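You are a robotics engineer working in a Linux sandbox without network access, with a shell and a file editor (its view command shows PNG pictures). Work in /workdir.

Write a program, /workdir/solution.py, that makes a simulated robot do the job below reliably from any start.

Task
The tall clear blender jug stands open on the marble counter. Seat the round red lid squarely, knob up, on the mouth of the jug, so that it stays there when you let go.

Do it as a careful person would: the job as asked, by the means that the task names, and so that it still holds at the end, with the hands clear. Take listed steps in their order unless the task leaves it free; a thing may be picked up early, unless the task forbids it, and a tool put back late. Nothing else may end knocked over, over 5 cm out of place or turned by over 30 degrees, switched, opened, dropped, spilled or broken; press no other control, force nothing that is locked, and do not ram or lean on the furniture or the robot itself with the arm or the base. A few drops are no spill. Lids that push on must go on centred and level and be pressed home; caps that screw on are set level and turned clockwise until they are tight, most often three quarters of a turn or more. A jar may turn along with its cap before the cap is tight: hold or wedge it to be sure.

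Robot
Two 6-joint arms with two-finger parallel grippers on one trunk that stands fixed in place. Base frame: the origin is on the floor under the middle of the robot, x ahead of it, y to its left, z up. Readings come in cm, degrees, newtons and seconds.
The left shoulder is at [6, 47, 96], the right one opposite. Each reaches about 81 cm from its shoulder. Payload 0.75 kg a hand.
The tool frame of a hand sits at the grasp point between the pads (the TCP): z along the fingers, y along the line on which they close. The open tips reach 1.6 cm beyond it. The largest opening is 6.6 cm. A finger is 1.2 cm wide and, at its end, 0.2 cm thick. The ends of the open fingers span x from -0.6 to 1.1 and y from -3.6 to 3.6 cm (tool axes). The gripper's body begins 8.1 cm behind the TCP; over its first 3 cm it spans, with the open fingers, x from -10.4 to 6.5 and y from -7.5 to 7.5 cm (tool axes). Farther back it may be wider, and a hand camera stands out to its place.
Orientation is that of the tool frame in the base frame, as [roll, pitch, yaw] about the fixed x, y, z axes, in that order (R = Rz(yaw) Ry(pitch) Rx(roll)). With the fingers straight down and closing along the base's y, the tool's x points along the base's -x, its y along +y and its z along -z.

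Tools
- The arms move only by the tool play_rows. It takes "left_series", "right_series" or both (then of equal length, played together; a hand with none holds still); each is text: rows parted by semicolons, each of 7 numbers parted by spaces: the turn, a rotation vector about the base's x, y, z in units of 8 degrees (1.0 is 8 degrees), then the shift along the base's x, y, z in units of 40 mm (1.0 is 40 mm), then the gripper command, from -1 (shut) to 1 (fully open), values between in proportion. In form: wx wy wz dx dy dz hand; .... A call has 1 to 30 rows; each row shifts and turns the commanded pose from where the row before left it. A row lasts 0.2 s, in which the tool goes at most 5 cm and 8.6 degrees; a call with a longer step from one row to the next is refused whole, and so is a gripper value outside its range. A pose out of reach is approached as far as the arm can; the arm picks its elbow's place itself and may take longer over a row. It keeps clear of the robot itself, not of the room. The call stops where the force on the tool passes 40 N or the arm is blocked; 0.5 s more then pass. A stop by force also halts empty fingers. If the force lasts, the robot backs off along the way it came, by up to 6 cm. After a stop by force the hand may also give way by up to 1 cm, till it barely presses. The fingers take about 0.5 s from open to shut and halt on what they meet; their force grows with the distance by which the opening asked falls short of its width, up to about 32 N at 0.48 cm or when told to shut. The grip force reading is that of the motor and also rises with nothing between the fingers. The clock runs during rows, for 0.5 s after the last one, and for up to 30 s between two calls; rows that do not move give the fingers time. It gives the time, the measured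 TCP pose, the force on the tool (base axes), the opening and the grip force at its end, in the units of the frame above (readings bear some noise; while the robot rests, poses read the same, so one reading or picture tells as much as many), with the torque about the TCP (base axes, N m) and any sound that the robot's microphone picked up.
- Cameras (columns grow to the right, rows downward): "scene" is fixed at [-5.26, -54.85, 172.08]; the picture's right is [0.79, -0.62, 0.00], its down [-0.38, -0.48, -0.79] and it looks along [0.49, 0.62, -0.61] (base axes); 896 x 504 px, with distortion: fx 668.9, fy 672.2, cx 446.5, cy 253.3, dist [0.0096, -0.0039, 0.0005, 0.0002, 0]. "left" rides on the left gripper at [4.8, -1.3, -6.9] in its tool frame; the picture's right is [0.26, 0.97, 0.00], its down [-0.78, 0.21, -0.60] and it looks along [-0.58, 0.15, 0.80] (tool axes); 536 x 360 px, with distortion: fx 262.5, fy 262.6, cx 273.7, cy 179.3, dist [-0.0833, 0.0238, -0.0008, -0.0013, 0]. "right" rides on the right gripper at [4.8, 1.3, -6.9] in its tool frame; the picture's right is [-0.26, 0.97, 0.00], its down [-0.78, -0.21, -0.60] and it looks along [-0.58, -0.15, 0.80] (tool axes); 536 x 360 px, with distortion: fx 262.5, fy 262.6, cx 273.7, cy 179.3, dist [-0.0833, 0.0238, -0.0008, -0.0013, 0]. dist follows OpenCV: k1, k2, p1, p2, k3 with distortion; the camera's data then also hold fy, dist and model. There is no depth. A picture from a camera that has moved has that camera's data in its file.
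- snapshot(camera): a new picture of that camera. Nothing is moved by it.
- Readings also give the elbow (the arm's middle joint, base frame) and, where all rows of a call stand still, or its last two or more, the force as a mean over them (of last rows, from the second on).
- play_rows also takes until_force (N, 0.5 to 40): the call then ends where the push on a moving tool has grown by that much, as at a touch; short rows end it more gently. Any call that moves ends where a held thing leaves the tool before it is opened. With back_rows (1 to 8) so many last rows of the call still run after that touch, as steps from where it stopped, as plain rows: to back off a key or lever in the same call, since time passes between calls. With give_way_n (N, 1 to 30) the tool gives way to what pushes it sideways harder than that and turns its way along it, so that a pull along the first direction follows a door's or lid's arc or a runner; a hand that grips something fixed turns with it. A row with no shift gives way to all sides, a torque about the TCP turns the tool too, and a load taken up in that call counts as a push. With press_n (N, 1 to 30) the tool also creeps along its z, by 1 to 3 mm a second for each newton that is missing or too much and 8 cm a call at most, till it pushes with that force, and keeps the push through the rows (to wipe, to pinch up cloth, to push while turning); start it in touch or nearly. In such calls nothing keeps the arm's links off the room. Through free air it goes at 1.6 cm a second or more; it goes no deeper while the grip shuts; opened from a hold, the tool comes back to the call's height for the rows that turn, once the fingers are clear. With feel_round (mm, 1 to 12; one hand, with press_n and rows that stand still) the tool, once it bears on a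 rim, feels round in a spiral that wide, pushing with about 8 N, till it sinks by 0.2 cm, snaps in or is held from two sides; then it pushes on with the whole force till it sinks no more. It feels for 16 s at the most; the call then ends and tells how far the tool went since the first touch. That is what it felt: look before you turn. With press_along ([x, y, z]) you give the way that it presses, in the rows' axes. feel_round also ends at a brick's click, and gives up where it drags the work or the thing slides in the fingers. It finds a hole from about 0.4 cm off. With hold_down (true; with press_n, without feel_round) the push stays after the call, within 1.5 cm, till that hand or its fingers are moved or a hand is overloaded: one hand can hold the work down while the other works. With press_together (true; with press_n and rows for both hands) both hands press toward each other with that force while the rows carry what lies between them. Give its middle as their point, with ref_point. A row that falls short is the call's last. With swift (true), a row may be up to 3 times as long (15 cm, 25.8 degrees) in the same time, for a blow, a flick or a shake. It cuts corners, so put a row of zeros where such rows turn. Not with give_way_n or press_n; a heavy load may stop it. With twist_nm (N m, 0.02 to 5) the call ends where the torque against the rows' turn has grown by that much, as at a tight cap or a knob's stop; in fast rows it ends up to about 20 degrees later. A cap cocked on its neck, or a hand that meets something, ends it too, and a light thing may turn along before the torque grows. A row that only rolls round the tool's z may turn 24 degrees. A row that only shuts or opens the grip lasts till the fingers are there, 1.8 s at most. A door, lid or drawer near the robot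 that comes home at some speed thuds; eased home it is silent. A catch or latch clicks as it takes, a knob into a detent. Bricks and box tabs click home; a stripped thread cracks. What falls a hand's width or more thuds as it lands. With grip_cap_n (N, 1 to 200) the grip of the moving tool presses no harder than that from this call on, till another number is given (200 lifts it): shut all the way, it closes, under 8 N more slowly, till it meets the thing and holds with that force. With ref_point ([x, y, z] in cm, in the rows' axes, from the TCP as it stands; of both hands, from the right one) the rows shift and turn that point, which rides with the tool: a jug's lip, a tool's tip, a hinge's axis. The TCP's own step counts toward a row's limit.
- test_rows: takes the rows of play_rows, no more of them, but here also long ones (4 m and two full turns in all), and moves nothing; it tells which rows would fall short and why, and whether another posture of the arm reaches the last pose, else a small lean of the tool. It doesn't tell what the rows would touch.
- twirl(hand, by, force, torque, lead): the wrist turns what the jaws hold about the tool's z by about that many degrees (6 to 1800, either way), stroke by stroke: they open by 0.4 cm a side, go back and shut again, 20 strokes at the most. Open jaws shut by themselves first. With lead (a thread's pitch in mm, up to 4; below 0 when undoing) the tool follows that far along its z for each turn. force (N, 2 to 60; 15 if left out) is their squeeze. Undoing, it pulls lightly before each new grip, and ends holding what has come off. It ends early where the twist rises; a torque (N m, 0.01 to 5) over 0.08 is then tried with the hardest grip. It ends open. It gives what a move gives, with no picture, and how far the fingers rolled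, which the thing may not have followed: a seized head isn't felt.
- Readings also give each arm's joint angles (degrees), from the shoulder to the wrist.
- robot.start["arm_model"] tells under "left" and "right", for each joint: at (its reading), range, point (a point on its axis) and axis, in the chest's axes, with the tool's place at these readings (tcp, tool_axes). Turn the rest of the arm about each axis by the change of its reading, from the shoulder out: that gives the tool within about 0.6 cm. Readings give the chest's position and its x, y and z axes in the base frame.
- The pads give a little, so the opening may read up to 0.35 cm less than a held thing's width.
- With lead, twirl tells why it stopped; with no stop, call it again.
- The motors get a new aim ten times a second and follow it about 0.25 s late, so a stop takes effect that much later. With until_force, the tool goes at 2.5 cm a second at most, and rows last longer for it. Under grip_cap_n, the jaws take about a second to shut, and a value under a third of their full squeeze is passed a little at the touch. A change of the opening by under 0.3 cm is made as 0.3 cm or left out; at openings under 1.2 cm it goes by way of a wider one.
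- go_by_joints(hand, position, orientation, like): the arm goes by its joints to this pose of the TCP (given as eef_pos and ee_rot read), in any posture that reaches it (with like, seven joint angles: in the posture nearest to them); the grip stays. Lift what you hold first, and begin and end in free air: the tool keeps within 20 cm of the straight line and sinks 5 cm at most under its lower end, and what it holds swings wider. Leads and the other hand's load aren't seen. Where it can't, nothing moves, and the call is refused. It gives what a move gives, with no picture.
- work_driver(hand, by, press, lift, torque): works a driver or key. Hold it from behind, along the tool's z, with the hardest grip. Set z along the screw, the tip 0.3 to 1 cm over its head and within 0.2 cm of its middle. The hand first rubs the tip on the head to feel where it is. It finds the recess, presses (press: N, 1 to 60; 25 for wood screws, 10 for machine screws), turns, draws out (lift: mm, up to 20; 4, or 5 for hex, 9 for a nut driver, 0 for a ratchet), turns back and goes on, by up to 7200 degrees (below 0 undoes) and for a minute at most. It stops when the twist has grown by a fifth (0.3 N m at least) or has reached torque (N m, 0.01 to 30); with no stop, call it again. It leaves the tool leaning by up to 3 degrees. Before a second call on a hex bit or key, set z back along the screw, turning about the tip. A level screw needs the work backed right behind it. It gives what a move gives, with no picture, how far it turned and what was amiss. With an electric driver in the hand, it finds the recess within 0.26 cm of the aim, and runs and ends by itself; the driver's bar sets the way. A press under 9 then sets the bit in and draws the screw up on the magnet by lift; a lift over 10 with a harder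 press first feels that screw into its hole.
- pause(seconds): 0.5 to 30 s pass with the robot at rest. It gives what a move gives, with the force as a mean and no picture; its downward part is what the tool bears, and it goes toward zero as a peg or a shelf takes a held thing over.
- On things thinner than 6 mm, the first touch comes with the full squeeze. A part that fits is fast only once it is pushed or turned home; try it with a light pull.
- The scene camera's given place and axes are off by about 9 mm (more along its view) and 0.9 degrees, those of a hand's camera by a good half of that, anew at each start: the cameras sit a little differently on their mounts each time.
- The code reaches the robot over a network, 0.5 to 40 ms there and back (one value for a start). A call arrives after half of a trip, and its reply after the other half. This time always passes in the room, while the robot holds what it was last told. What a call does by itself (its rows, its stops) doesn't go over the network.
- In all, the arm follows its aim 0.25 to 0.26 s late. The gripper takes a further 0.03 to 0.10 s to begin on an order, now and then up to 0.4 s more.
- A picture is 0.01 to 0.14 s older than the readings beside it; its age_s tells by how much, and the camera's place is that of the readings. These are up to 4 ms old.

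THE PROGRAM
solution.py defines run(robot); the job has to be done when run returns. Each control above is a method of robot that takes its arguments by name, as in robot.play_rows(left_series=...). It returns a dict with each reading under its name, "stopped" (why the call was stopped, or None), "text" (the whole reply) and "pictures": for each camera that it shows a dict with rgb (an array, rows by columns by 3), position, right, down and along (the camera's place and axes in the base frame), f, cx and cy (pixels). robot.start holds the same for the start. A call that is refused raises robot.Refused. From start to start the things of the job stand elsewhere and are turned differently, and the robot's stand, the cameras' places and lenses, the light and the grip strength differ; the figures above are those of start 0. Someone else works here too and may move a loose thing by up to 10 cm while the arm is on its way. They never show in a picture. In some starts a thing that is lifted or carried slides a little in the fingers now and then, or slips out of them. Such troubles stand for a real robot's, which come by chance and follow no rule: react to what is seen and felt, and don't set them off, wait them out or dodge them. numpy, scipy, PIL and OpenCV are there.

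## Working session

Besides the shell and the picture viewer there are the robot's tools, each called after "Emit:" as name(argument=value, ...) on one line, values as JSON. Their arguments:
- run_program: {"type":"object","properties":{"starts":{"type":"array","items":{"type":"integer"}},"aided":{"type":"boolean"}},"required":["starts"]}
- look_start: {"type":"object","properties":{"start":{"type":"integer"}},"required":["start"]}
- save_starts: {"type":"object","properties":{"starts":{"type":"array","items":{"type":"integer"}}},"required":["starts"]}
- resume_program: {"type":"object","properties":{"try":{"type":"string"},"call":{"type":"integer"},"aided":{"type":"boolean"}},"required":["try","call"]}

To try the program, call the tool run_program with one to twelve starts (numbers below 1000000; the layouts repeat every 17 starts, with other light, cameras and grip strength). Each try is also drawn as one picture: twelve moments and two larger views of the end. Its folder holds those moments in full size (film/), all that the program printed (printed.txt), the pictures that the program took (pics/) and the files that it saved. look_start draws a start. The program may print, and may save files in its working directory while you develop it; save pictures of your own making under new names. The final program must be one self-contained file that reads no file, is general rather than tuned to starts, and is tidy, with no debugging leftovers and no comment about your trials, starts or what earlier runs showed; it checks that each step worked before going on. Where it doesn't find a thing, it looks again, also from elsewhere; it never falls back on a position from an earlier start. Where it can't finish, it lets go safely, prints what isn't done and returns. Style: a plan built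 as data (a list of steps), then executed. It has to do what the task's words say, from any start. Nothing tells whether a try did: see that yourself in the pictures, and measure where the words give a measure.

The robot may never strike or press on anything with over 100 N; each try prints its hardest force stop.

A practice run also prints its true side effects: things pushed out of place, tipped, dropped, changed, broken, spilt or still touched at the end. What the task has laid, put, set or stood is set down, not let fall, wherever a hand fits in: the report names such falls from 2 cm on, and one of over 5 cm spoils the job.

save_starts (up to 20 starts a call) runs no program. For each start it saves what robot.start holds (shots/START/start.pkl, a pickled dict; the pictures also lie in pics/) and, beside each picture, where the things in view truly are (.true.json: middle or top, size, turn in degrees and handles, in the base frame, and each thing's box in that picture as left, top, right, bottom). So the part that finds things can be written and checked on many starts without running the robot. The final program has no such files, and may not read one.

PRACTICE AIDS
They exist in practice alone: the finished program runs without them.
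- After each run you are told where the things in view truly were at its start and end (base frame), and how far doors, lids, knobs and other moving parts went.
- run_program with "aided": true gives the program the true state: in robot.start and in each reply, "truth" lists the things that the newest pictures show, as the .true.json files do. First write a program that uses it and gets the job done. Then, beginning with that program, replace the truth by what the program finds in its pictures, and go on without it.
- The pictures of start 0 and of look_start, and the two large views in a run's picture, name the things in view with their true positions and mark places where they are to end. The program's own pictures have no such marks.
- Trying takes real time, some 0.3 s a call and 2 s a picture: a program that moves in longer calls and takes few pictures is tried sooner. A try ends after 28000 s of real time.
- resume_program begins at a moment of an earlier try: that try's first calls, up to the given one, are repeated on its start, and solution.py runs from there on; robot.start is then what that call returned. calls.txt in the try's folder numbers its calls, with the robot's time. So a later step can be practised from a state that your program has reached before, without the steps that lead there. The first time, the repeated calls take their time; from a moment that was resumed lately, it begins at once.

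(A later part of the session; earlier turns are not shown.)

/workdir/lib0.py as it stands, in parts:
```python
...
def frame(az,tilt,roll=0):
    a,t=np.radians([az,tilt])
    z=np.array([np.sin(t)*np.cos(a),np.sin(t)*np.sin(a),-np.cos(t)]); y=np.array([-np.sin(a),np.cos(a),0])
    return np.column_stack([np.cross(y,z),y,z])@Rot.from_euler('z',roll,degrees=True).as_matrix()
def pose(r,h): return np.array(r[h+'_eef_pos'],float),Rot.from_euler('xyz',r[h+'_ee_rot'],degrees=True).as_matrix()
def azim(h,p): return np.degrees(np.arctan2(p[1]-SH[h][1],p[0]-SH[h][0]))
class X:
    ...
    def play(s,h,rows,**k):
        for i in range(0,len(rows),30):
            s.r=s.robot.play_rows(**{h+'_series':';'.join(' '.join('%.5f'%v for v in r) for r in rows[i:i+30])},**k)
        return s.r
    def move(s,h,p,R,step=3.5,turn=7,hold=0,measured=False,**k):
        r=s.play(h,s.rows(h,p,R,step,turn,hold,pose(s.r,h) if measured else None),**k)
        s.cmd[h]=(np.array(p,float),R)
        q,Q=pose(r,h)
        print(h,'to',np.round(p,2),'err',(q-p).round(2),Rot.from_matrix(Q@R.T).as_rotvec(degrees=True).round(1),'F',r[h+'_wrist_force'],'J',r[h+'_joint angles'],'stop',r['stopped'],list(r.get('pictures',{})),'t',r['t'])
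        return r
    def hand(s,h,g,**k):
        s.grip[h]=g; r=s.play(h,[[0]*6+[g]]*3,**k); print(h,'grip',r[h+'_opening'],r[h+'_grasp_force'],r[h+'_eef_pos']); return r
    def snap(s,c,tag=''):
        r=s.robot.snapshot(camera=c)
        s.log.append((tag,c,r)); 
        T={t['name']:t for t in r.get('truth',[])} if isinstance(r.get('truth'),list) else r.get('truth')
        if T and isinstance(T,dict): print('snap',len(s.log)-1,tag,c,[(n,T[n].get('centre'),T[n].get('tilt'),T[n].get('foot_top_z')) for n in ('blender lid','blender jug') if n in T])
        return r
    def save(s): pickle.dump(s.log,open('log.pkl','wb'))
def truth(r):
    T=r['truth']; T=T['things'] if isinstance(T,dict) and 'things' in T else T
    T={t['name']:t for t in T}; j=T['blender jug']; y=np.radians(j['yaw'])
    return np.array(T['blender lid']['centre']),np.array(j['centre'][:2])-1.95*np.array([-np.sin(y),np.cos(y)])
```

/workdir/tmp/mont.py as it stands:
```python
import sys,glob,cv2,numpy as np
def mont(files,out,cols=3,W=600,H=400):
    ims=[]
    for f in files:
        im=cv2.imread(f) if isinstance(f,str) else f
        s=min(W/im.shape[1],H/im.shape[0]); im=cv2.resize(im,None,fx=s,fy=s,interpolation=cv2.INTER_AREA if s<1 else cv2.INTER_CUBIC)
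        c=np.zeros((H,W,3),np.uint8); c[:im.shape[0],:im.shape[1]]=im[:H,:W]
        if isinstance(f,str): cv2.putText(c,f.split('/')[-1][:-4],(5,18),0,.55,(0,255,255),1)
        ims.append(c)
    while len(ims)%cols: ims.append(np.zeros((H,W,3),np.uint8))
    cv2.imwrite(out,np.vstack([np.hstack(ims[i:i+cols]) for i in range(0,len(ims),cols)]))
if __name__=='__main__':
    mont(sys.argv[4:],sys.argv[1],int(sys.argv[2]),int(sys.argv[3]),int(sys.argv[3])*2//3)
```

```bash
cd /workdir; head -24 runs/003_start2/printed.txt | cut -c1-200; python3 tmp/mont.py tmp/m.png 4 480 $(ls runs/003_start2/pics/*.png | grep -v 000_)
```

```text
right to [ 30 -25 115] err [-0.07 -0.21  0.24] [ 0.2  0.2 -0.2] F [-1.6, -1.7, 3.3] J [41.8, -21.0, 0.0, 97.1, 0.9, 79.0, -1.5] stop None [] t 2.1
right to [ 47.  -8. 104.] err [-0.49 -0.32 -0.79] [-0.3  0.4  0.1] F [-15.7, -16.6, -8.7] J [43.6, 24.2, 0.0, 64.8, 0.1, 66.5, -0.1] stop None [] t 4.3
snap 0  right [('blender lid', [47.0, -8.0, 92.0], 0, [90.0, 94.0]), ('blender jug', [47.4, 11.6, 100.3], 0, [90.0, 110.5])]
right to [47. -8. 98.] err [-0.07  0.06  0.02] [0.1 0.1 0.1] F [3.4, 2.6, 6.5] J [43.6, 25.8, 0.0, 72.4, 0.1, 56.8, -0.1] stop None [] t 5.2
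snap 1  right [('blender lid', [47.6, -9.8, 92.0], 0, [90.0, 94.0]), ('blender jug', [47.4, 11.6, 100.3], 0, [90.0, 110.5])]
right to [47.2 -8.  94. ] err [-0.17  0.18  1.11] [ 1.  -1.2  0.6] F [9.8, 12.6, 17.6] J [43.6, 26.5, 0.0, 77.4, 0.2, 49.5, -0.7] stop None [] t 6.3
snap 2  right [('blender lid', [48.6, -13.1, 92.0], 0, [90.0, 94.0]), ('blender jug', [47.4, 11.6, 100.3], 0, [90.0, 110.5])]
right to [47.2 -8.  92.5] err [-0.12  0.52  2.26] [ 1.8 -2.3  1.1] F [-2.1, -2.4, -2.5] J [43.9, 26.5, 0.0, 78.5, 0.1, 47.1, -0.9] stop stopped in row 3 (right hand): the force on the tool changed by 
snap 3  right [('blender lid', [48.6, -13.2, 92.0], 0, [90.0, 94.0]), ('blender jug', [47.4, 11.6, 100.3], 0, [90.0, 110.5])]
right to [47.08 -7.48 95.16] err [-0.13 -0.15  0.56] [ 0.4 -0.2  0.1] F [-16.7, -15.3, -4.3] J [43.9, 27.0, 0.0, 75.1, 0.1, 52.6, 0.2] stop None [] t 8.5
snap 4  right [('blender lid', [48.6, -13.2, 92.0], 0, [90.0, 94.0]), ('blender jug', [47.4, 11.6, 100.3], 0, [90.0, 110.5])]
right grip 0.0 25.3 [46.99, -7.61, 95.79]
snap 5  right [('blender lid', [48.6, -13.2, 92.0], 0, [90.0, 94.0]), ('blender jug', [47.4, 11.6, 100.3], 0, [90.0, 110.5])]
right to [ 47.  -8. 100.] err [ 0.1   0.06 -1.65] [-1.2  1.3 -0.2] F [-2.7, -1.2, -8.3] J [43.6, 27.2, 0.0, 69.0, -0.1, 60.6, 0.2] stop None [] t 10.9
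snap 6  right [('blender lid', [48.6, -13.2, 92.0], 0, [90.0, 94.0]), ('blender jug', [47.4, 11.6, 100.3], 0, [90.0, 110.5])]
right to [ 28 -15 112] err [0.62 0.32 0.37] [-0.2  0.1 -0.2] F [9.4, 12.5, 7.0] J [58.2, -8.3, 0.0, 90.7, -6.5, 73.7, 15.2] stop None [] t 12.8
snap 7  right [('blender lid', [48.6, -13.2, 92.0], 0, [90.0, 94.0]), ('blender jug', [47.4, 11.6, 100.3], 0, [90.0, 110.5])]
right to [ 25  -5 120] err [0.18 0.01 1.23] [0.7 0.1 0. ] F [-0.7, 1.0, 6.9] J [55.2, -13.1, 0.0, 120.6, 137.2, 37.3, -138.6] stop None [] t 15.8
snap 8  right [('blender lid', [48.6, -13.2, 92.0], 0, [90.0, 94.0]), ('blender jug', [47.4, 11.6, 100.3], 0, [90.0, 110.5])]
snap 9  scene [('blender lid', [48.6, -13.2, 92.0], 0, [90.0, 94.0]), ('blender jug', [47.4, 11.6, 100.3], 0, [90.0, 110.5])]
left to [ 24  22 116] err [-0.04  0.45 -0.01] [0.1 0.2 0.6] F [-1.8, 2.8, 1.4] J [36.2, -24.6, 0.0, 101.9, 27.7, 81.3, -52.0] stop None [] t 19.2
snap 10  left [('blender lid', [48.6, -13.2, 92.0], 0, [90.0, 94.0]), ('blender jug', [47.4, 11.6, 100.3], 0, [90.0, 110.5])]
left to [ 24  14 112] err [-0.22  0.18  0.18] [-0.  -0.2 -0.1] F [1.2, 0.4, 6.1] J [42.8, -22.0, 0.0, 116.6, 48.7, 53.0, -66.5] stop None [] t 20.3
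snap 11  left [('blender lid', [48.6, -13.2, 92.0], 0, [90.0, 94.0]), ('blender jug', [47.4, 11.6, 100.3], 0, [90.0, 110.5])]
```

View /workdir/tmp/m.png

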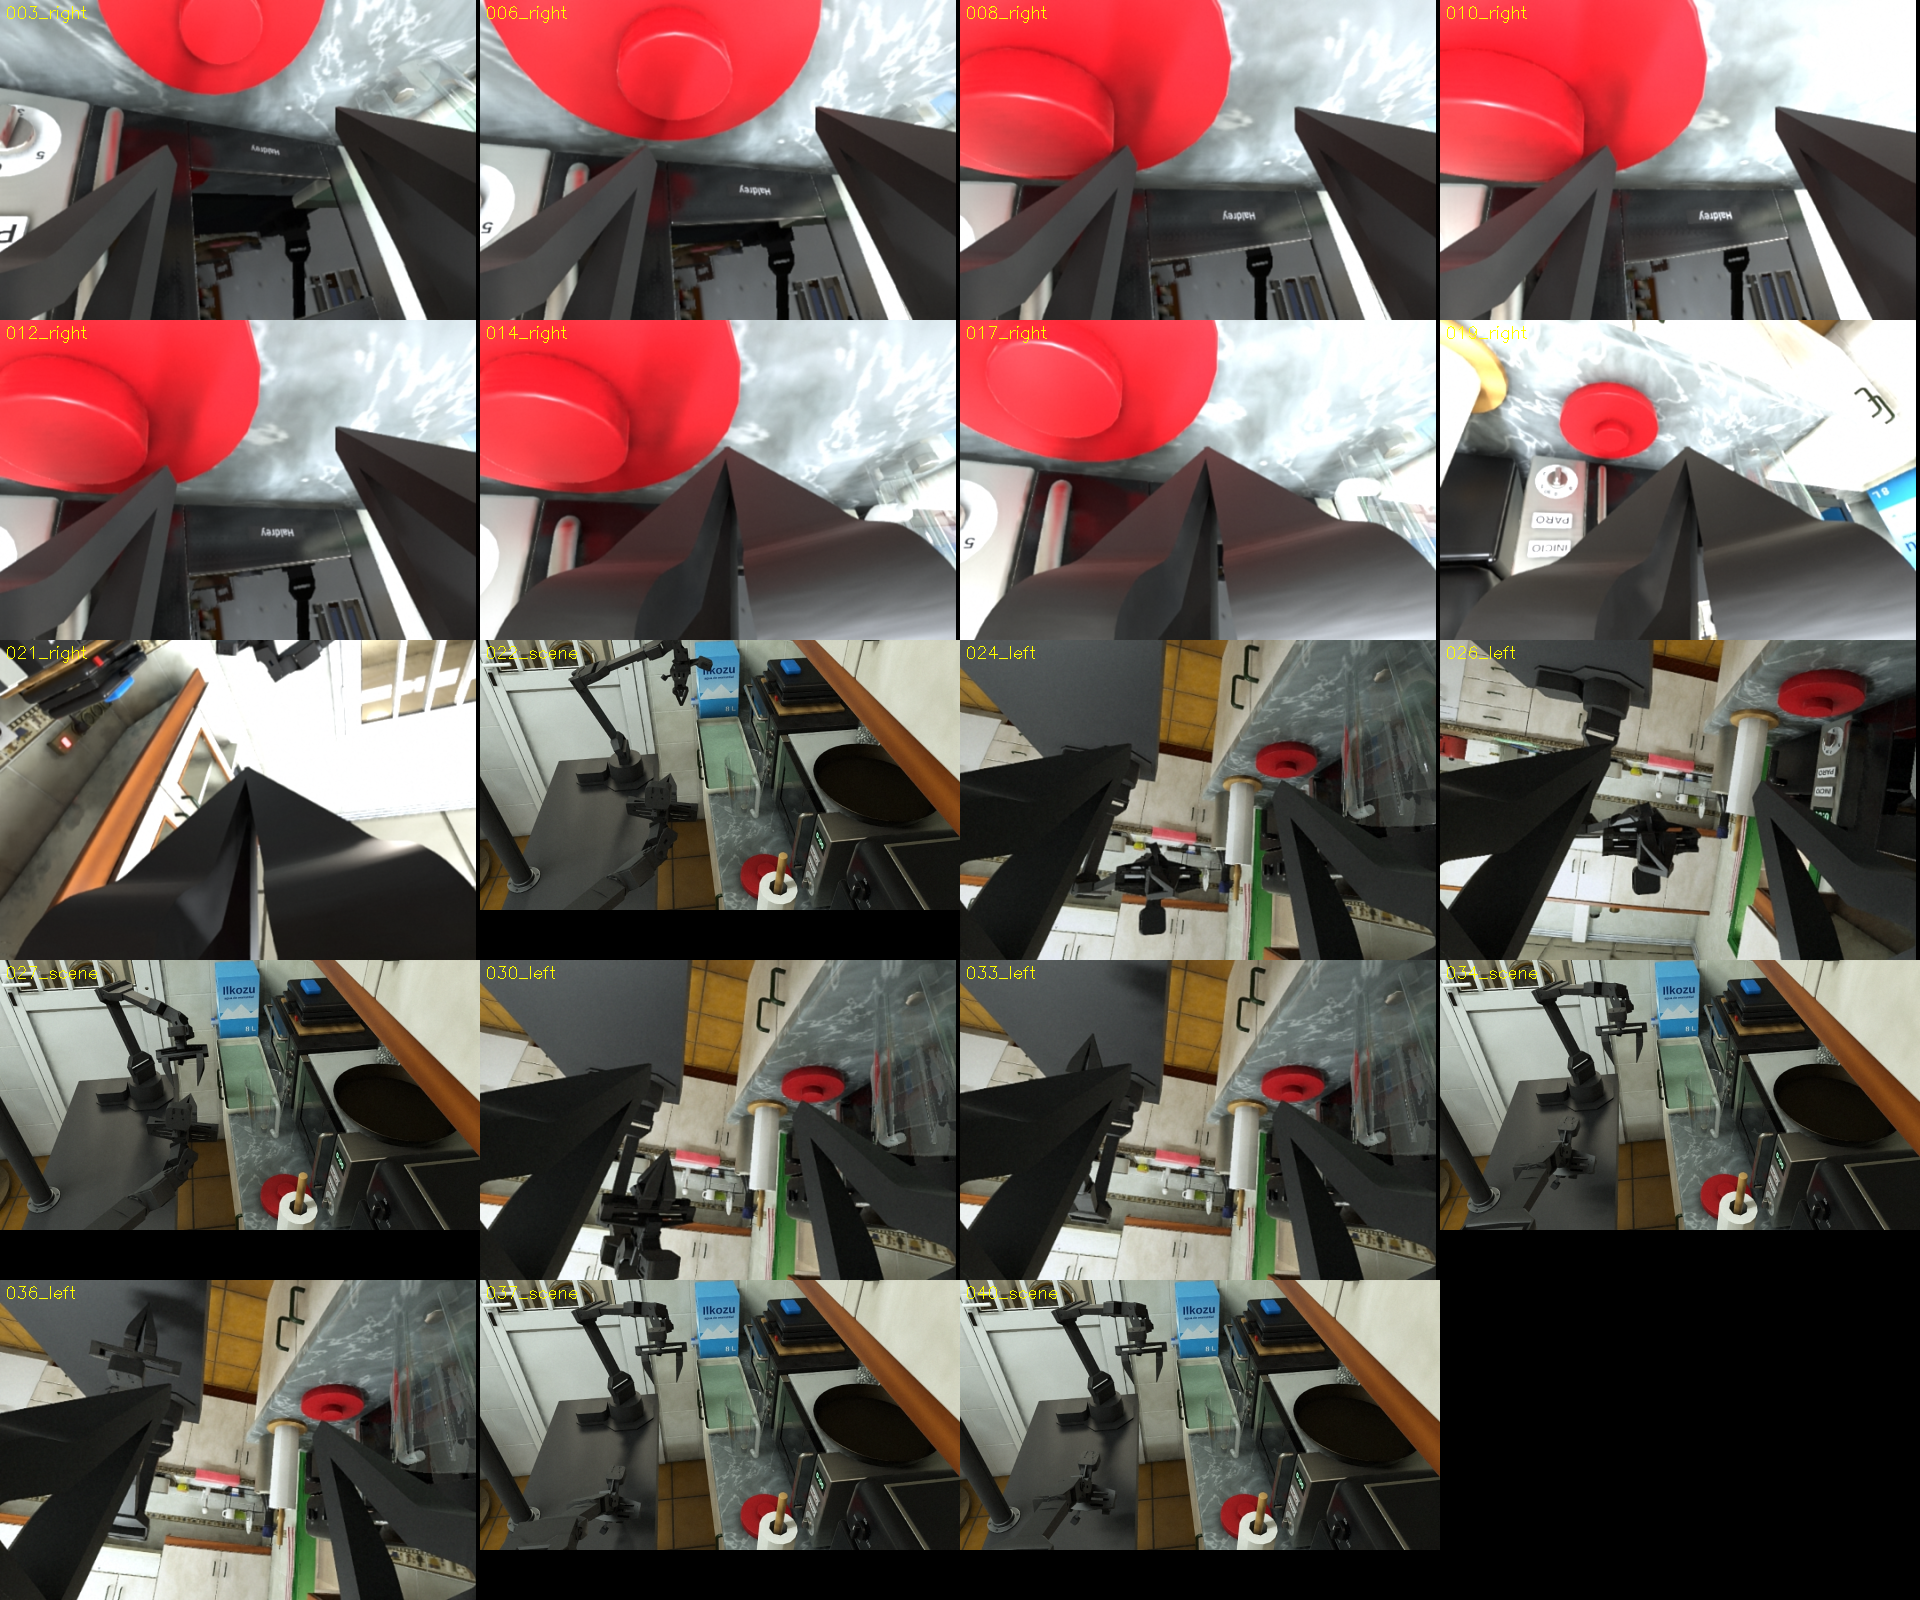

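```bash
cd /workdir; cat >> lib0.py <<'E'
def tl(r):
    T={t['name']:t for t in r['truth']}; return np.array(T['blender lid']['centre']) if 'blender lid' in T else None
def settle(x,h,p,R,n=3,tol=.1):
    p=np.array(p,float)
    x.move(h,p,R,hold=1)
    for i in range(n):
        q,Q=pose(x.r,h)
        if np.linalg.norm(q-p)<tol: break
        x.move(h,x.cmd[h][0]+.8*(p-q),R,hold=1); print('   left',(pose(x.r,h)[0]-p).round(2))
def pick(x,h,lid,tilt,az=None,dz=1.6):
    R=frame(azim(h,lid) if az is None else az,tilt)
    for z in (12,6):
        x.move(h,lid+[0,0,z],R); x.play(h,[[0]*6+[1]]*8); lid=tl(x.snap(h))
    settle(x,h,lid+[0,0,5],R); lid=tl(x.snap(h))
    settle(x,h,lid+[0,0,dz],R); x.snap(h)
    x.hand(h,-1); x.snap(h)
    x.move(h,lid+[0,0,10],R); x.snap(h)
E
cat > e1.py <<'E'
def run(robot):
    x=X(robot)
    lid,jug=truth(robot.start)
    az=azim('right',lid); R=frame(az,25)
    x.move('right',[30,-25,115],R)
    pick(x,'right',lid,25)
    x.move('right',[28,-15,112],R)
    x.move('right',[25,-5,116],frame(80,100)); x.snap('right'); x.snap('scene')
    x.move('left',[24,14,114],frame(-90,55)); x.snap('left'); x.snap('scene')
    x.move('left',[24,10,114],frame(-90,55)); x.snap('left')
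    x.move('right',[25,-5,118],frame(80,65));x.snap('left')
    x.move('right',[25,-5,116],frame(80,25));x.snap('left')
    x.move('left',[20,22,110],frame(-110,25))
    x.move('right',[8,-4,95],frame(85,25)); x.snap('left')
    r=x.move('right',[8,-4,76],frame(85,25),step=1,until_force=8);  x.snap('left'); x.snap('scene'); print(r['stopped'])
    x.hand('right',1); p,R=pose(x.r,'right')
    x.move('right',p+[0,-3,10],R,measured=True); x.snap('scene')
    x.save()
E
cat lib0.py e1.py > solution.py
```

```text
(no output)
```

Emit:
run_program(starts=[0], aided=true)

```text
start 0: the program ran to its end; ended at 45 s after 43 calls; force stops 0; side effects: blender lid is still touched; picture: runs/004_start0/film.png
truly, at the start (base frame, cm): blender lid middle [51.0, -15.4, 92.0], turned 15.0 degrees; blender jug middle [48.8, 10.1, 100.3], turned -175.0 degrees; wine bottle cap middle [50.5, -44.5, 121.1], turned -90.0 degrees; wine bottle middle [50.5, -44.5, 106.3], turned -90.0 degrees; wine cooler middle [50.5, -44.5, 99.5], turned -90.0 degrees; kitchen roll middle [50.0, -32.0, 102.7], turned -90.0 degrees; kitchen roll stand middle [50.0, -32.0, 106.7], turned -90.0 degrees; pale green towel middle [50.3, 46.5, 90.7], its own corners [[41.8, 68.2, 90.7], [41.8, 24.8, 90.7], [58.8, 24.9, 90.7], [58.7, 68.1, 90.7]], 100% lying open; white tray middle [50.3, 47.5, 91.3], turned -90.0 degrees; air fryer timer middle [64.7, -44.5, 114.0], turned to 0.0 degrees (shut 0.0, open 240.0); mini oven door middle [63.3, 46.2, 106.1], turned to 0.0 degrees (shut 0.0, open 80.0); air fryer heat dial middle [64.7, -34.5, 114.0], turned to 0.0 degrees (shut 0.0, open 270.0); sandwich press switch middle [66.0, 35.0, 119.1], turned to -0.0 degrees (shut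 0.0, open 20.0); mini oven heat dial middle [62.2, 25.7, 111.0], turned to 0.0 degrees (shut 0.0, open 250.0); mini oven mode dial middle [62.2, 25.7, 104.0], turned to 0.0 degrees (shut 0.0, open 120.0); mini oven timer middle [62.2, 25.7, 97.0], turned to 0.0 degrees (shut 0.0, open 240.0)
truly, at the end (base frame, cm): blender lid middle [7.9, -3.8, 85.3], turned 65.0 degrees; blender jug middle [48.8, 10.1, 100.3], turned -175.0 degrees; mini oven heat dial middle [62.2, 25.7, 111.0], turned to 0.0 degrees (shut 0.0, open 250.0); mini oven mode dial middle [62.2, 25.7, 104.0], turned to 0.0 degrees (shut 0.0, open 120.0); pale green towel middle [50.3, 46.5, 90.7], its own corners [[41.8, 68.2, 90.7], [41.8, 24.8, 90.7], [58.8, 24.9, 90.7], [58.7, 68.1, 90.7]], 100% lying open; white tray middle [50.3, 47.5, 91.3], turned -90.0 degrees; mini oven timer middle [62.2, 25.7, 97.0], turned to 0.0 degrees (shut 0.0, open 240.0)
truly, parts that move: air fryer timer turns from 0 (shut) to 240 (open) degrees: 0 at the start, 0 to 0 on the way, 0 at the end; mini oven door turns from 0 (shut) to 80 (open) degrees: 0 at the start, 0 to 0 on the way, 0 at the end; air fryer heat dial turns from 0 (shut) to 270 (open) degrees: 0 at the start, 0 to 0 on the way, 0 at the end; sandwich press switch turns from 0 (shut) to 20 (open) degrees: -0 at the start, -0 to -0 on the way, -0 at the end; mini oven heat dial turns from 0 (shut) to 250 (open) degrees: 0 at the start, 0 to 0 on the way, 0 at the end; mini oven mode dial turns from 0 (shut) to 120 (open) degrees: 0 at the start, 0 to 0 on the way, 0 at the end; mini oven timer turns from 0 (shut) to 240 (open) degrees: 0 at the start, 0 to 0 on the way, 0 at the end; microwave start key slides from 0 (shut) to 3 (open) mm: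 -0 at the start, -0 to -0 on the way, -0 at the end
15.9], 75, [106.8, 125.0]), ('blender jug', [48.8, 10.1, 100.3], 0, [90.0, 110.5])]
snap 9  scene [('blender lid', [25.7, -3.2, 115.9], 75, [106.8, 125.0]), ('blender jug', [48.8, 10.1, 100.3], 0, [90.0, 110.5])]
left to [ 24  10 114] err [-0.33  0.15 -0.45] [ 0.1  0.6 -0.3] F [-6.9, 10.3, -6.0] J [49.0, -16.4, 0.0, 109.1, 44.9, 50.4, -58.9] stop None [] t 29.9
snap 10  left [('blender lid', [25.7, -3.2, 115.9], 75, [106.8, 125.0]), ('blender jug', [48.8, 10.1, 100.3], 0, [90.0, 110.5])]
right to [ 25  -5 118] err [-0.1  -0.1  -0.66] [ 0.2  0.7 -0.2] F [-4.2, -7.2, -7.7] J [56.6, -13.5, 0.0, 105.0, 42.2, 32.6, -47.0] stop None [] t 31.4
snap 11  left [('blender lid', [25.3, -3.8, 116.3], 40, [109.0, 123.6]), ('blender jug', [48.8, 10.1, 100.3], 0, [90.0, 110.5])]
right to [ 25  -5 116] err [-0.03 -0.14 -0.37] [ 0.2  0.4 -0.2] F [-5.8, -13.3, -12.2] J [62.2, 6.0, 0.0, 67.5, 7.9, 82.6, -16.9] stop None [] t 33.2
snap 12  left [('blender lid', [25.0, -5.1, 113.8], 1, [111.7, 115.9]), ('blender jug', [48.8, 10.1, 100.3], 0, [90.0, 110.5])]
left to [ 20  22 110] err [ 0.07 -0.47 -0.62] [0.5 1.7 0.2] F [3.9, -4.1, -1.6] J [45.4, -20.8, 0.0, 108.3, 23.4, 83.2, -65.0] stop None [] t 35.0
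right to [ 8 -4 95] err [-0.02 -0.18  0.24] [ 0.1 -0.  -0.2] F [0.9, 1.4, 6.8] J [88.0, 2.2, 0.0, 112.3, -2.0, 40.5, 4.4] stop None [] t 37.1
snap 13  left [('blender lid', [8.0, -4.0, 93.4], 0, [91.4, 95.5]), ('blender jug', [48.8, 10.1, 100.3], 0, [90.0, 110.5])]
right to [ 8 -4 76] err [-0.12 -0.11 11.08] [ 0.4 -0.   0.1] F [-1.6, -2.7, -3.6] J [88.1, 10.6, 0.0, 119.3, -3.0, 24.8, 5.4] stop stopped in row 10 (right hand): the force on the tool changed by as much as was asked; the commanded pose now lies on the row's line, as far along as the tool got [] t 41.4
snap 14  left [('blender lid', [7.9, -3.8, 85.3], 0, [83.3, 87.3]), ('blender jug', [48.8, 10.1, 100.3], 0, [90.0, 110.5])]
snap 15  scene [('blender lid', [7.9, -3.8, 85.3], 0, [83.3, 87.3]), ('blender jug', [48.8, 10.1, 100.3], 0, [90.0, 110.5])]
stopped in row 10 (right hand): the force on the tool changed by as much as was asked; the commanded pose now lies on the row's line, as far along as the tool got
right grip 6.59 0.0 [7.9, -4.11, 87.09]
right to [ 7.9  -7.11 97.09] err [-0.25 -0.02 -0.75] [-2.   0.4  0. ] F [-1.4, 1.1, -9.4] J [88.3, -3.1, 0.0, 115.9, -1.8, 44.0, 4.0] stop None [] t 44.9
snap 16  scene [('blender lid', [7.9, -3.8, 85.3], 0, [83.3, 87.3]), ('blender jug', [48.8, 10.1, 100.3], 0, [90.0, 110.5])]
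```

```bash
cd /workdir; head -28 runs/004_start0/printed.txt | cut -c1-150; python3 tmp/mont.py tmp/m.png 3 600 $(ls runs/004_start0/pics/*.png | grep -v 000_ | sed -n '3,5p;8,15p;17p')
```

```text
right to [ 30 -25 115] err [-0.53 -0.34  0.07] [0.1 0.1 0.1] F [-1.7, -3.2, 0.5] J [45.4, -21.7, 0.0, 98.0, -4.3, 79.1, 10.1] stop None [] t 2.0
right to [ 51.  -15.4 104. ] err [-0.55 -0.37 -0.79] [-0.3  0.4  0.2] F [-14.4, -8.6, -6.2] J [35.1, 20.4, 0.0, 70.8, 0.0, 64.3, -0.2] stop None [] t 
snap 0  right [('blender lid', [51.0, -15.4, 92.0], 0, [90.0, 94.0]), ('blender jug', [48.8, 10.1, 100.3], 0, [90.0, 110.5])]
right to [ 51.  -15.4  98. ] err [-0.07 -0.09 -0.02] [ 0.1 -0.1  0.1] F [2.0, 1.2, 6.0] J [35.0, 22.3, 0.0, 78.1, 0.0, 54.5, -0.2] stop None [] t 7.2
snap 1  right [('blender lid', [51.0, -15.4, 92.0], 0, [90.0, 94.0]), ('blender jug', [48.8, 10.1, 100.3], 0, [90.0, 110.5])]
right to [ 51.  -15.4  97. ] err [-0.15 -0.15 -0.21] [ 0.1 -0.2  0.1] F [1.7, 1.8, 5.4] J [35.0, 22.6, 0.0, 80.0, 0.0, 52.3, -0.2] stop None [] t 10.3
right to [ 51.12 -15.28  97.17] err [-0.29 -0.28 -0.63] [-0.1  0.1  0.1] F [-13.4, -9.8, -3.3] J [35.0, 22.8, 0.0, 80.0, 0.0, 52.3, -0.2] stop None []
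   left [-0.17 -0.16 -0.46]
right to [ 51.26 -15.15  97.54] err [-0.36 -0.34 -0.6 ] [-0.1  0.2  0.1] F [-14.6, -10.4, -4.2] J [35.0, 22.9, 0.0, 79.1, 0.1, 53.2, -0.2] stop None [
   left [-0.1  -0.09 -0.06]
right to [ 51.34 -15.08  97.58] err [-0.29 -0.32 -0.58] [-0.1  0.2  0.1] F [-15.0, -10.0, -3.8] J [35.0, 23.1, 0.0, 78.6, 0.1, 53.4, -0.2] stop None [
   left [0.05 0.   0.  ]
snap 2  right [('blender lid', [51.0, -15.4, 92.0], 0, [90.0, 94.0]), ('blender jug', [48.8, 10.1, 100.3], 0, [90.0, 110.5])]
right to [ 51.  -15.4  93.6] err [-0.24 -0.07  0.35] [ 0.5 -0.7  0.1] F [6.7, 3.8, 13.4] J [35.2, 23.7, 0.0, 84.1, 0.0, 46.5, -0.1] stop None [] t 14.
right to [ 51.19 -15.34  93.32] err [-0.38 -0.09  0.65] [ 0.6 -0.8  0.1] F [-4.9, -2.9, 10.7] J [35.2, 23.7, 0.0, 84.1, 0.0, 46.3, -0.1] stop None [] 
   left [-0.19 -0.03  0.37]
right to [ 51.34 -15.32  93.02] err [-0.5  -0.08  0.94] [ 0.6 -0.8  0.1] F [-12.8, -8.2, 10.7] J [35.2, 23.7, 0.0, 84.1, 0.0, 46.2, -0.1] stop None []
   left [-0.16  0.    0.36]
right to [ 51.47 -15.32  92.74] err [-0.5   0.03  1.2 ] [ 0.7 -1.1  0.1] F [-13.5, -9.4, 11.4] J [35.2, 24.0, 0.0, 83.7, 0.1, 46.1, -0.2] stop None []
   left [-0.03  0.11  0.34]
snap 3  right [('blender lid', [51.3, -15.2, 92.0], 0, [90.0, 94.0]), ('blender jug', [48.8, 10.1, 100.3], 0, [90.0, 110.5])]
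right grip 4.64 32.0 [51.11, -15.22, 93.97]
snap 4  right [('blender lid', [51.4, -15.1, 92.0], 0, [90.0, 94.0]), ('blender jug', [48.8, 10.1, 100.3], 0, [90.0, 110.5])]
right to [ 51.  -15.4 102. ] err [-0.11  0.04 -2.89] [-1.6  2.1  0.2] F [0.0, -0.6, -8.9] J [35.2, 23.7, 0.0, 73.0, -0.1, 60.9, 0.0] stop None [] t 19
snap 5  right [('blender lid', [51.0, -15.4, 97.1], 3, [94.6, 99.6]), ('blender jug', [48.8, 10.1, 100.3], 0, [90.0, 110.5])]
right to [ 28 -15 112] err [ 0.21  0.45 -1.17] [-1.2  0.4  0.1] F [6.0, 10.1, 3.4] J [61.1, -7.4, 0.0, 92.5, -11.2, 73.7, 26.8] stop None [] t 21.8
right to [ 25  -5 116] err [-0.25  0.02 -0.31] [-0.4  0.1  0.1] F [-3.5, -1.3, 3.8] J [55.8, -9.5, 0.0, 127.8, 144.6, 44.6, -148.9] stop None [] t 25.
snap 6  right [('blender lid', [25.7, -3.3, 115.9], 75, [106.9, 125.0]), ('blender jug', [48.8, 10.1, 100.3], 0, [90.0, 110.5])]
```

View /workdir/tmp/m.png

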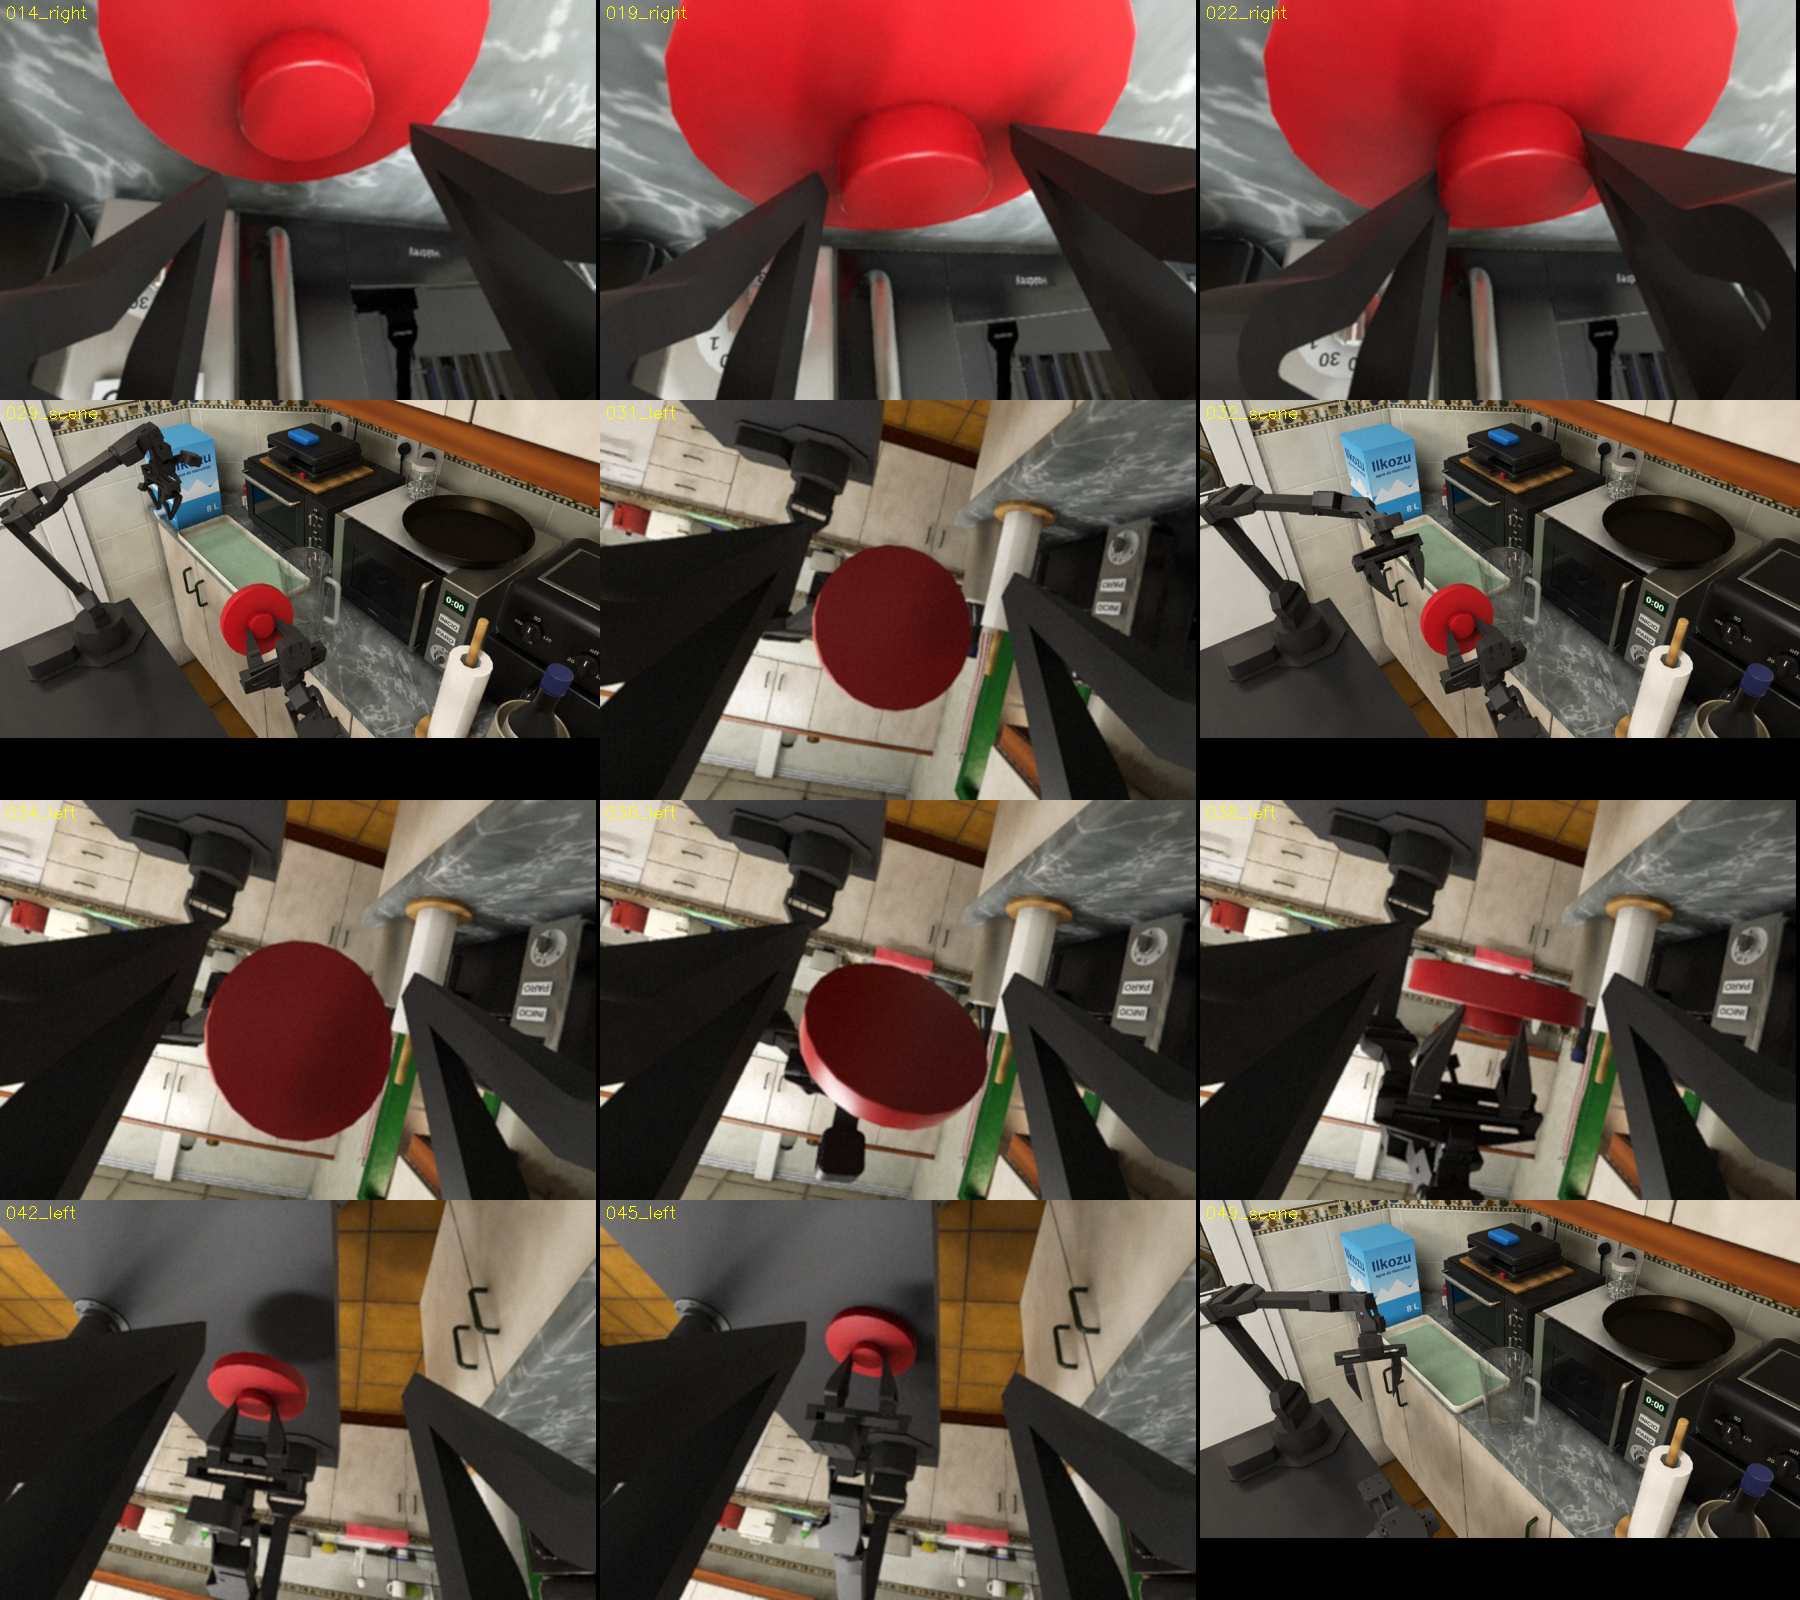

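```bash
cd /workdir; cat > e1.py <<'E'
def run(robot):
    x=X(robot)
    lid,jug=truth(robot.start)
    h='left'; az=azim(h,jug); R=frame(az,45)
    x.move(h,[22,35,120],R)
    p=np.array([*jug,122.])
    x.move(h,p,R)
    def rep(tag,n):
        out=[]
        for i in range(n):
            x.play(h,[[0]*6+[1]]); out.append((pose(x.r,h)[0]-p).round(2).tolist())
        print(tag,out)
    rep('still',8)
    for d in ([0,0,-.3],[0,0,-.3],[0,0,-.3],[0,0,.3],[0,0,.3],[0,0,.3],[.3,0,0],[.3,0,0],[-.3,0,0],[-.3,0,0],[0,.3,0],[0,.3,0],[0,-.3,0],[0,-.3,0]):
        x.play(h,[[0,0,0,*(np.array(d)/4),1]]); x.cmd[h]=(x.cmd[h][0]+d,R)
        print('cmd',(x.cmd[h][0]-p).round(2),(pose(x.r,h)[0]-p).round(2),end=' '); rep('',3)
    robot.pause(seconds=10); rep('paused',1)
    for k in range(6):
        x.move(h,x.cmd[h][0]+[0,0,-1],R,step=.25)
    rep('still',6)
    print(robot.test_rows(left_series='0 0 0 5 -5 0 1')['text'])
E
cat lib0.py e1.py > solution.py
```

```text
(no output)
```

Emit:
run_program(starts=[2], aided=true)

```text
start 2: the program ran to its end; ended at 74 s after 81 calls; force stops 0; side effects: none; picture: runs/005_start2/film.png
truly, at the start (base frame, cm): blender lid middle [47.0, -8.0, 92.0], turned -102.0 degrees; blender jug middle [47.4, 11.6, 100.3], turned -180.0 degrees; wine bottle middle [45.5, -44.5, 106.3], turned -90.0 degrees; wine cooler middle [45.5, -44.5, 99.5], turned -90.0 degrees; kitchen roll middle [45.0, -32.0, 102.7], turned -90.0 degrees; kitchen roll stand middle [45.0, -32.0, 106.7], turned -90.0 degrees; pale green towel middle [45.3, 46.5, 90.7], its own corners [[36.8, 68.2, 90.7], [36.8, 24.8, 90.7], [53.8, 24.9, 90.7], [53.7, 68.1, 90.7]], 100% lying open; white tray middle [45.3, 47.5, 91.3], turned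 -90.0 degrees; mini oven door middle [58.3, 46.2, 106.1], turned to 0.0 degrees (shut 0.0, open 80.0); air fryer heat dial middle [59.7, -34.5, 114.0], turned to 0.0 degrees (shut 0.0, open 270.0); sandwich press switch middle [61.0, 35.0, 119.1], turned to -0.0 degrees (shut 0.0, open 20.0); mini oven heat dial middle [57.2, 25.7, 111.0], turned to 0.0 degrees (shut 0.0, open 250.0); mini oven mode dial middle [57.2, 25.7, 104.0], turned to 0.0 degrees (shut 0.0, open 120.0); mini oven timer middle [57.2, 25.7, 97.0], turned to 0.0 degrees (shut 0.0, open 240.0); microwave start key middle [57.6, -19.8, 106.5], slid to -0.0 (shut 0.0, open 0.3); microwave stop key middle [57.6, -19.8, 102.5], slid to -0.0 (shut 0.0, open 0.3)
truly, at the end (base frame, cm): blender lid middle [47.0, -8.0, 92.0], turned -102.0 degrees; blender jug middle [45.4, 6.2, 100.3], turned -177.0 degrees; mini oven heat dial middle [57.2, 25.7, 111.0], turned to 0.0 degrees (shut 0.0, open 250.0); mini oven mode dial middle [57.2, 25.7, 104.0], turned to 0.0 degrees (shut 0.0, open 120.0); microwave door middle [59.0, 0.9, 103.6], turned to 0.0 degrees (shut 0.0, open 92.0); wine bottle middle [45.5, -44.5, 106.3], turned -90.0 degrees; wine cooler middle [45.5, -44.5, 99.5], turned -90.0 degrees; mini oven timer middle [57.2, 25.7, 97.0], turned to 0.0 degrees (shut 0.0, open 240.0); kitchen roll middle [45.0, -32.0, 102.7], turned -90.0 degrees; sandwich press switch middle [61.0, 35.0, 119.1], turned to -0.0 degrees (shut 0.0, open 20.0); kitchen roll stand middle [45.0, -32.0, 106.7], turned -90.0 degrees; air fryer heat dial middle [59.7, -34.5, 114.0], turned to 0.0 degrees (shut 0.0, open 270.0); round baking tray middle [74.0, -9.0, 117.8], turned -90.0 degrees; jar of coarse salt middle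 [82.0, 11.0, 120.6], turned -90.0 degrees; microwave start key middle [57.6, -19.8, 106.5], slid to -0.0 (shut 0.0, open 0.3); microwave stop key middle [57.6, -19.8, 102.5], slid to -0.0 (shut 0.0, open 0.3)
truly, parts that move: mini oven door turns from 0 (shut) to 80 (open) degrees: 0 at the start, 0 to 0 on the way, 0 at the end; air fryer heat dial turns from 0 (shut) to 270 (open) degrees: 0 at the start, 0 to 0 on the way, 0 at the end; sandwich press switch turns from 0 (shut) to 20 (open) degrees: -0 at the start, -0 to -0 on the way, -0 at the end; mini oven heat dial turns from 0 (shut) to 250 (open) degrees: 0 at the start, 0 to 0 on the way, 0 at the end; mini oven mode dial turns from 0 (shut) to 120 (open) degrees: 0 at the start, 0 to 0 on the way, 0 at the end; mini oven timer turns from 0 (shut) to 240 (open) degrees: 0 at the start, 0 to 0 on the way, 0 at the end; microwave start key slides from 0 (shut) to 3 (open) mm: -0 at the start, -0 to -0 on the way, -0 at the end; microwave stop key slides from 0 (shut) to 3 (open) mm: -0 at the start, -0 to -0 on the way, -0 at the end
]
cmd [ 0.   0.  -0.9] [ 0.18 -0.06 -1.48]  [[0.18, -0.08, -1.68], [0.19, -0.08, -1.7], [0.19, -0.08, -1.71]]
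cmd [ 0.   0.  -0.6] [ 0.1  -0.03 -1.52]  [[0.1, -0.02, -1.47], [0.12, -0.01, -1.45], [0.12, -0.01, -1.44]]
cmd [ 0.   0.  -0.3] [ 0.06  0.02 -1.07]  [[0.06, 0.02, -1.05], [0.06, 0.02, -1.03], [0.06, 0.01, -1.02]]
cmd [0. 0. 0.] [-0.01  0.07 -0.52]  [[-0.01, 0.07, -0.5], [-0.01, 0.06, -0.49], [-0.01, 0.06, -0.48]]
cmd [0.3 0.  0. ] [ 0.15 -0.06 -0.37]  [[0.17, -0.05, -0.37], [0.18, -0.05, -0.36], [0.19, -0.05, -0.35]]
cmd [0.6 0.  0. ] [ 0.45  0.02 -0.5 ]  [[0.52, -0.01, -0.5], [0.52, 0.0, -0.49], [0.53, 0.0, -0.48]]
cmd [0.3 0.  0. ] [ 0.53  0.01 -0.49]  [[0.53, 0.0, -0.51], [0.53, 0.0, -0.52], [0.53, 0.0, -0.54]]
cmd [0. 0. 0.] [ 0.39 -0.16 -0.71]  [[0.37, -0.18, -0.73], [0.36, -0.18, -0.75], [0.39, -0.17, -0.77]]
cmd [0.  0.3 0. ] [ 0.37 -0.13 -1.38]  [[0.36, -0.09, -1.47], [0.36, -0.08, -1.47], [0.36, -0.07, -1.48]]
cmd [0.  0.6 0. ] [ 0.52  0.1  -1.76]  [[0.52, 0.11, -1.77], [0.52, 0.12, -1.77], [0.51, 0.13, -1.77]]
cmd [0.  0.3 0. ] [ 0.49  0.11 -1.69]  [[0.48, 0.1, -1.66], [0.47, 0.1, -1.64], [0.48, 0.09, -1.61]]
cmd [0. 0. 0.] [ 0.32 -0.09 -1.23]  [[0.31, -0.09, -1.19], [0.32, -0.1, -1.14], [0.31, -0.1, -1.12]]
paused [[0.28, -0.15, -0.92]]
left to [ 47.4   13.55 121.  ] err [ 0.51 -0.35 -1.59] [ 1.1  1.3 -0.2] F [13.9, -12.9, 11.2] J [38.8, 11.4, 0.0, 59.6, 0.2, 65.7, -0.3] stop None [] t 63.1
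left to [ 47.4   13.55 120.  ] err [ 0.65 -0.5  -1.96] [ 1.3  1.6 -0.1] F [17.1, -13.1, 11.4] J [38.8, 11.2, 0.0, 62.6, 0.1, 63.4, -0.2] stop None [] t 64.4
left to [ 47.4   13.55 119.  ] err [ 0.68 -0.52 -2.05] [ 1.3  1.6 -0.2] F [17.5, -13.2, 11.1] J [38.9, 10.6, 0.0, 65.5, 0.2, 61.0, -0.3] stop None [] t 65.7
left to [ 47.4   13.55 118.  ] err [ 0.56 -0.41 -1.96] [ 1.3  1.6 -0.1] F [16.5, -13.6, 9.9] J [38.9, 9.8, 0.0, 68.4, 0.1, 59.0, -0.1] stop None [] t 67.0
left to [ 47.4   13.55 117.  ] err [ 0.58 -0.45 -1.97] [ 1.4  1.7 -0.1] F [17.3, -13.1, 9.7] J [38.9, 9.5, 0.0, 70.8, 0.1, 56.9, -0.2] stop None [] t 68.3
left to [ 47.4   13.55 116.  ] err [ 0.47 -0.38 -1.97] [ 1.3  1.6 -0.1] F [16.0, -13.6, 7.4] J [38.9, 8.8, 0.0, 73.6, 0.1, 54.7, -0.2] stop None [] t 69.7
still [[0.46, -0.37, -7.97], [0.45, -0.36, -7.97], [0.45, -0.36, -7.96], [0.44, -0.35, -7.96], [0.44, -0.34, -7.95], [0.43, -0.33, -7.94]]
left hand would fall short: row 1 (row 1: the arm is stretched; short by 17.3 cm and 0.0 degrees; no clear posture reaches the last pose from here)
```

```bash
cd /workdir; head -7 runs/005_start2/printed.txt | cut -c1-260
```

```text
left to [ 22  35 120] err [0.16 0.11 0.04] [-0.1  0.7  0. ] F [4.7, -0.1, 9.9] J [29.4, -51.6, 0.0, 111.6, 7.2, 76.1, -8.3] stop None [] t 2.4
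left to [ 47.4   13.55 122.  ] err [-0.19  0.13 -0.65] [ 0.2  0.2 -0.1] F [-13.7, 9.8, -14.1] J [39.0, 10.0, 0.0, 58.4, 0.0, 66.9, -0.1] stop None [] t 4.9
still [[-0.1, 0.07, -0.63], [-0.1, 0.07, -0.62], [-0.09, 0.07, -0.61], [-0.09, 0.07, -0.6], [-0.08, 0.07, -0.59], [-0.07, 0.07, -0.59], [-0.07, 0.06, -0.58], [-0.06, 0.06, -0.58]]
cmd [ 0.   0.  -0.3] [ 0.    0.05 -0.56]  [[0.03, 0.03, -0.58], [0.03, 0.03, -0.61], [0.02, 0.02, -0.62]]
cmd [ 0.   0.  -0.6] [ 0.1  -0.04 -0.97]  [[0.08, -0.01, -1.1], [0.09, -0.01, -1.12], [0.09, -0.01, -1.14]]
cmd [ 0.   0.  -0.9] [ 0.18 -0.06 -1.48]  [[0.18, -0.08, -1.68], [0.19, -0.08, -1.7], [0.19, -0.08, -1.71]]
cmd [ 0.   0.  -0.6] [ 0.1  -0.03 -1.52]  [[0.1, -0.02, -1.47], [0.12, -0.01, -1.45], [0.12, -0.01, -1.44]]
```

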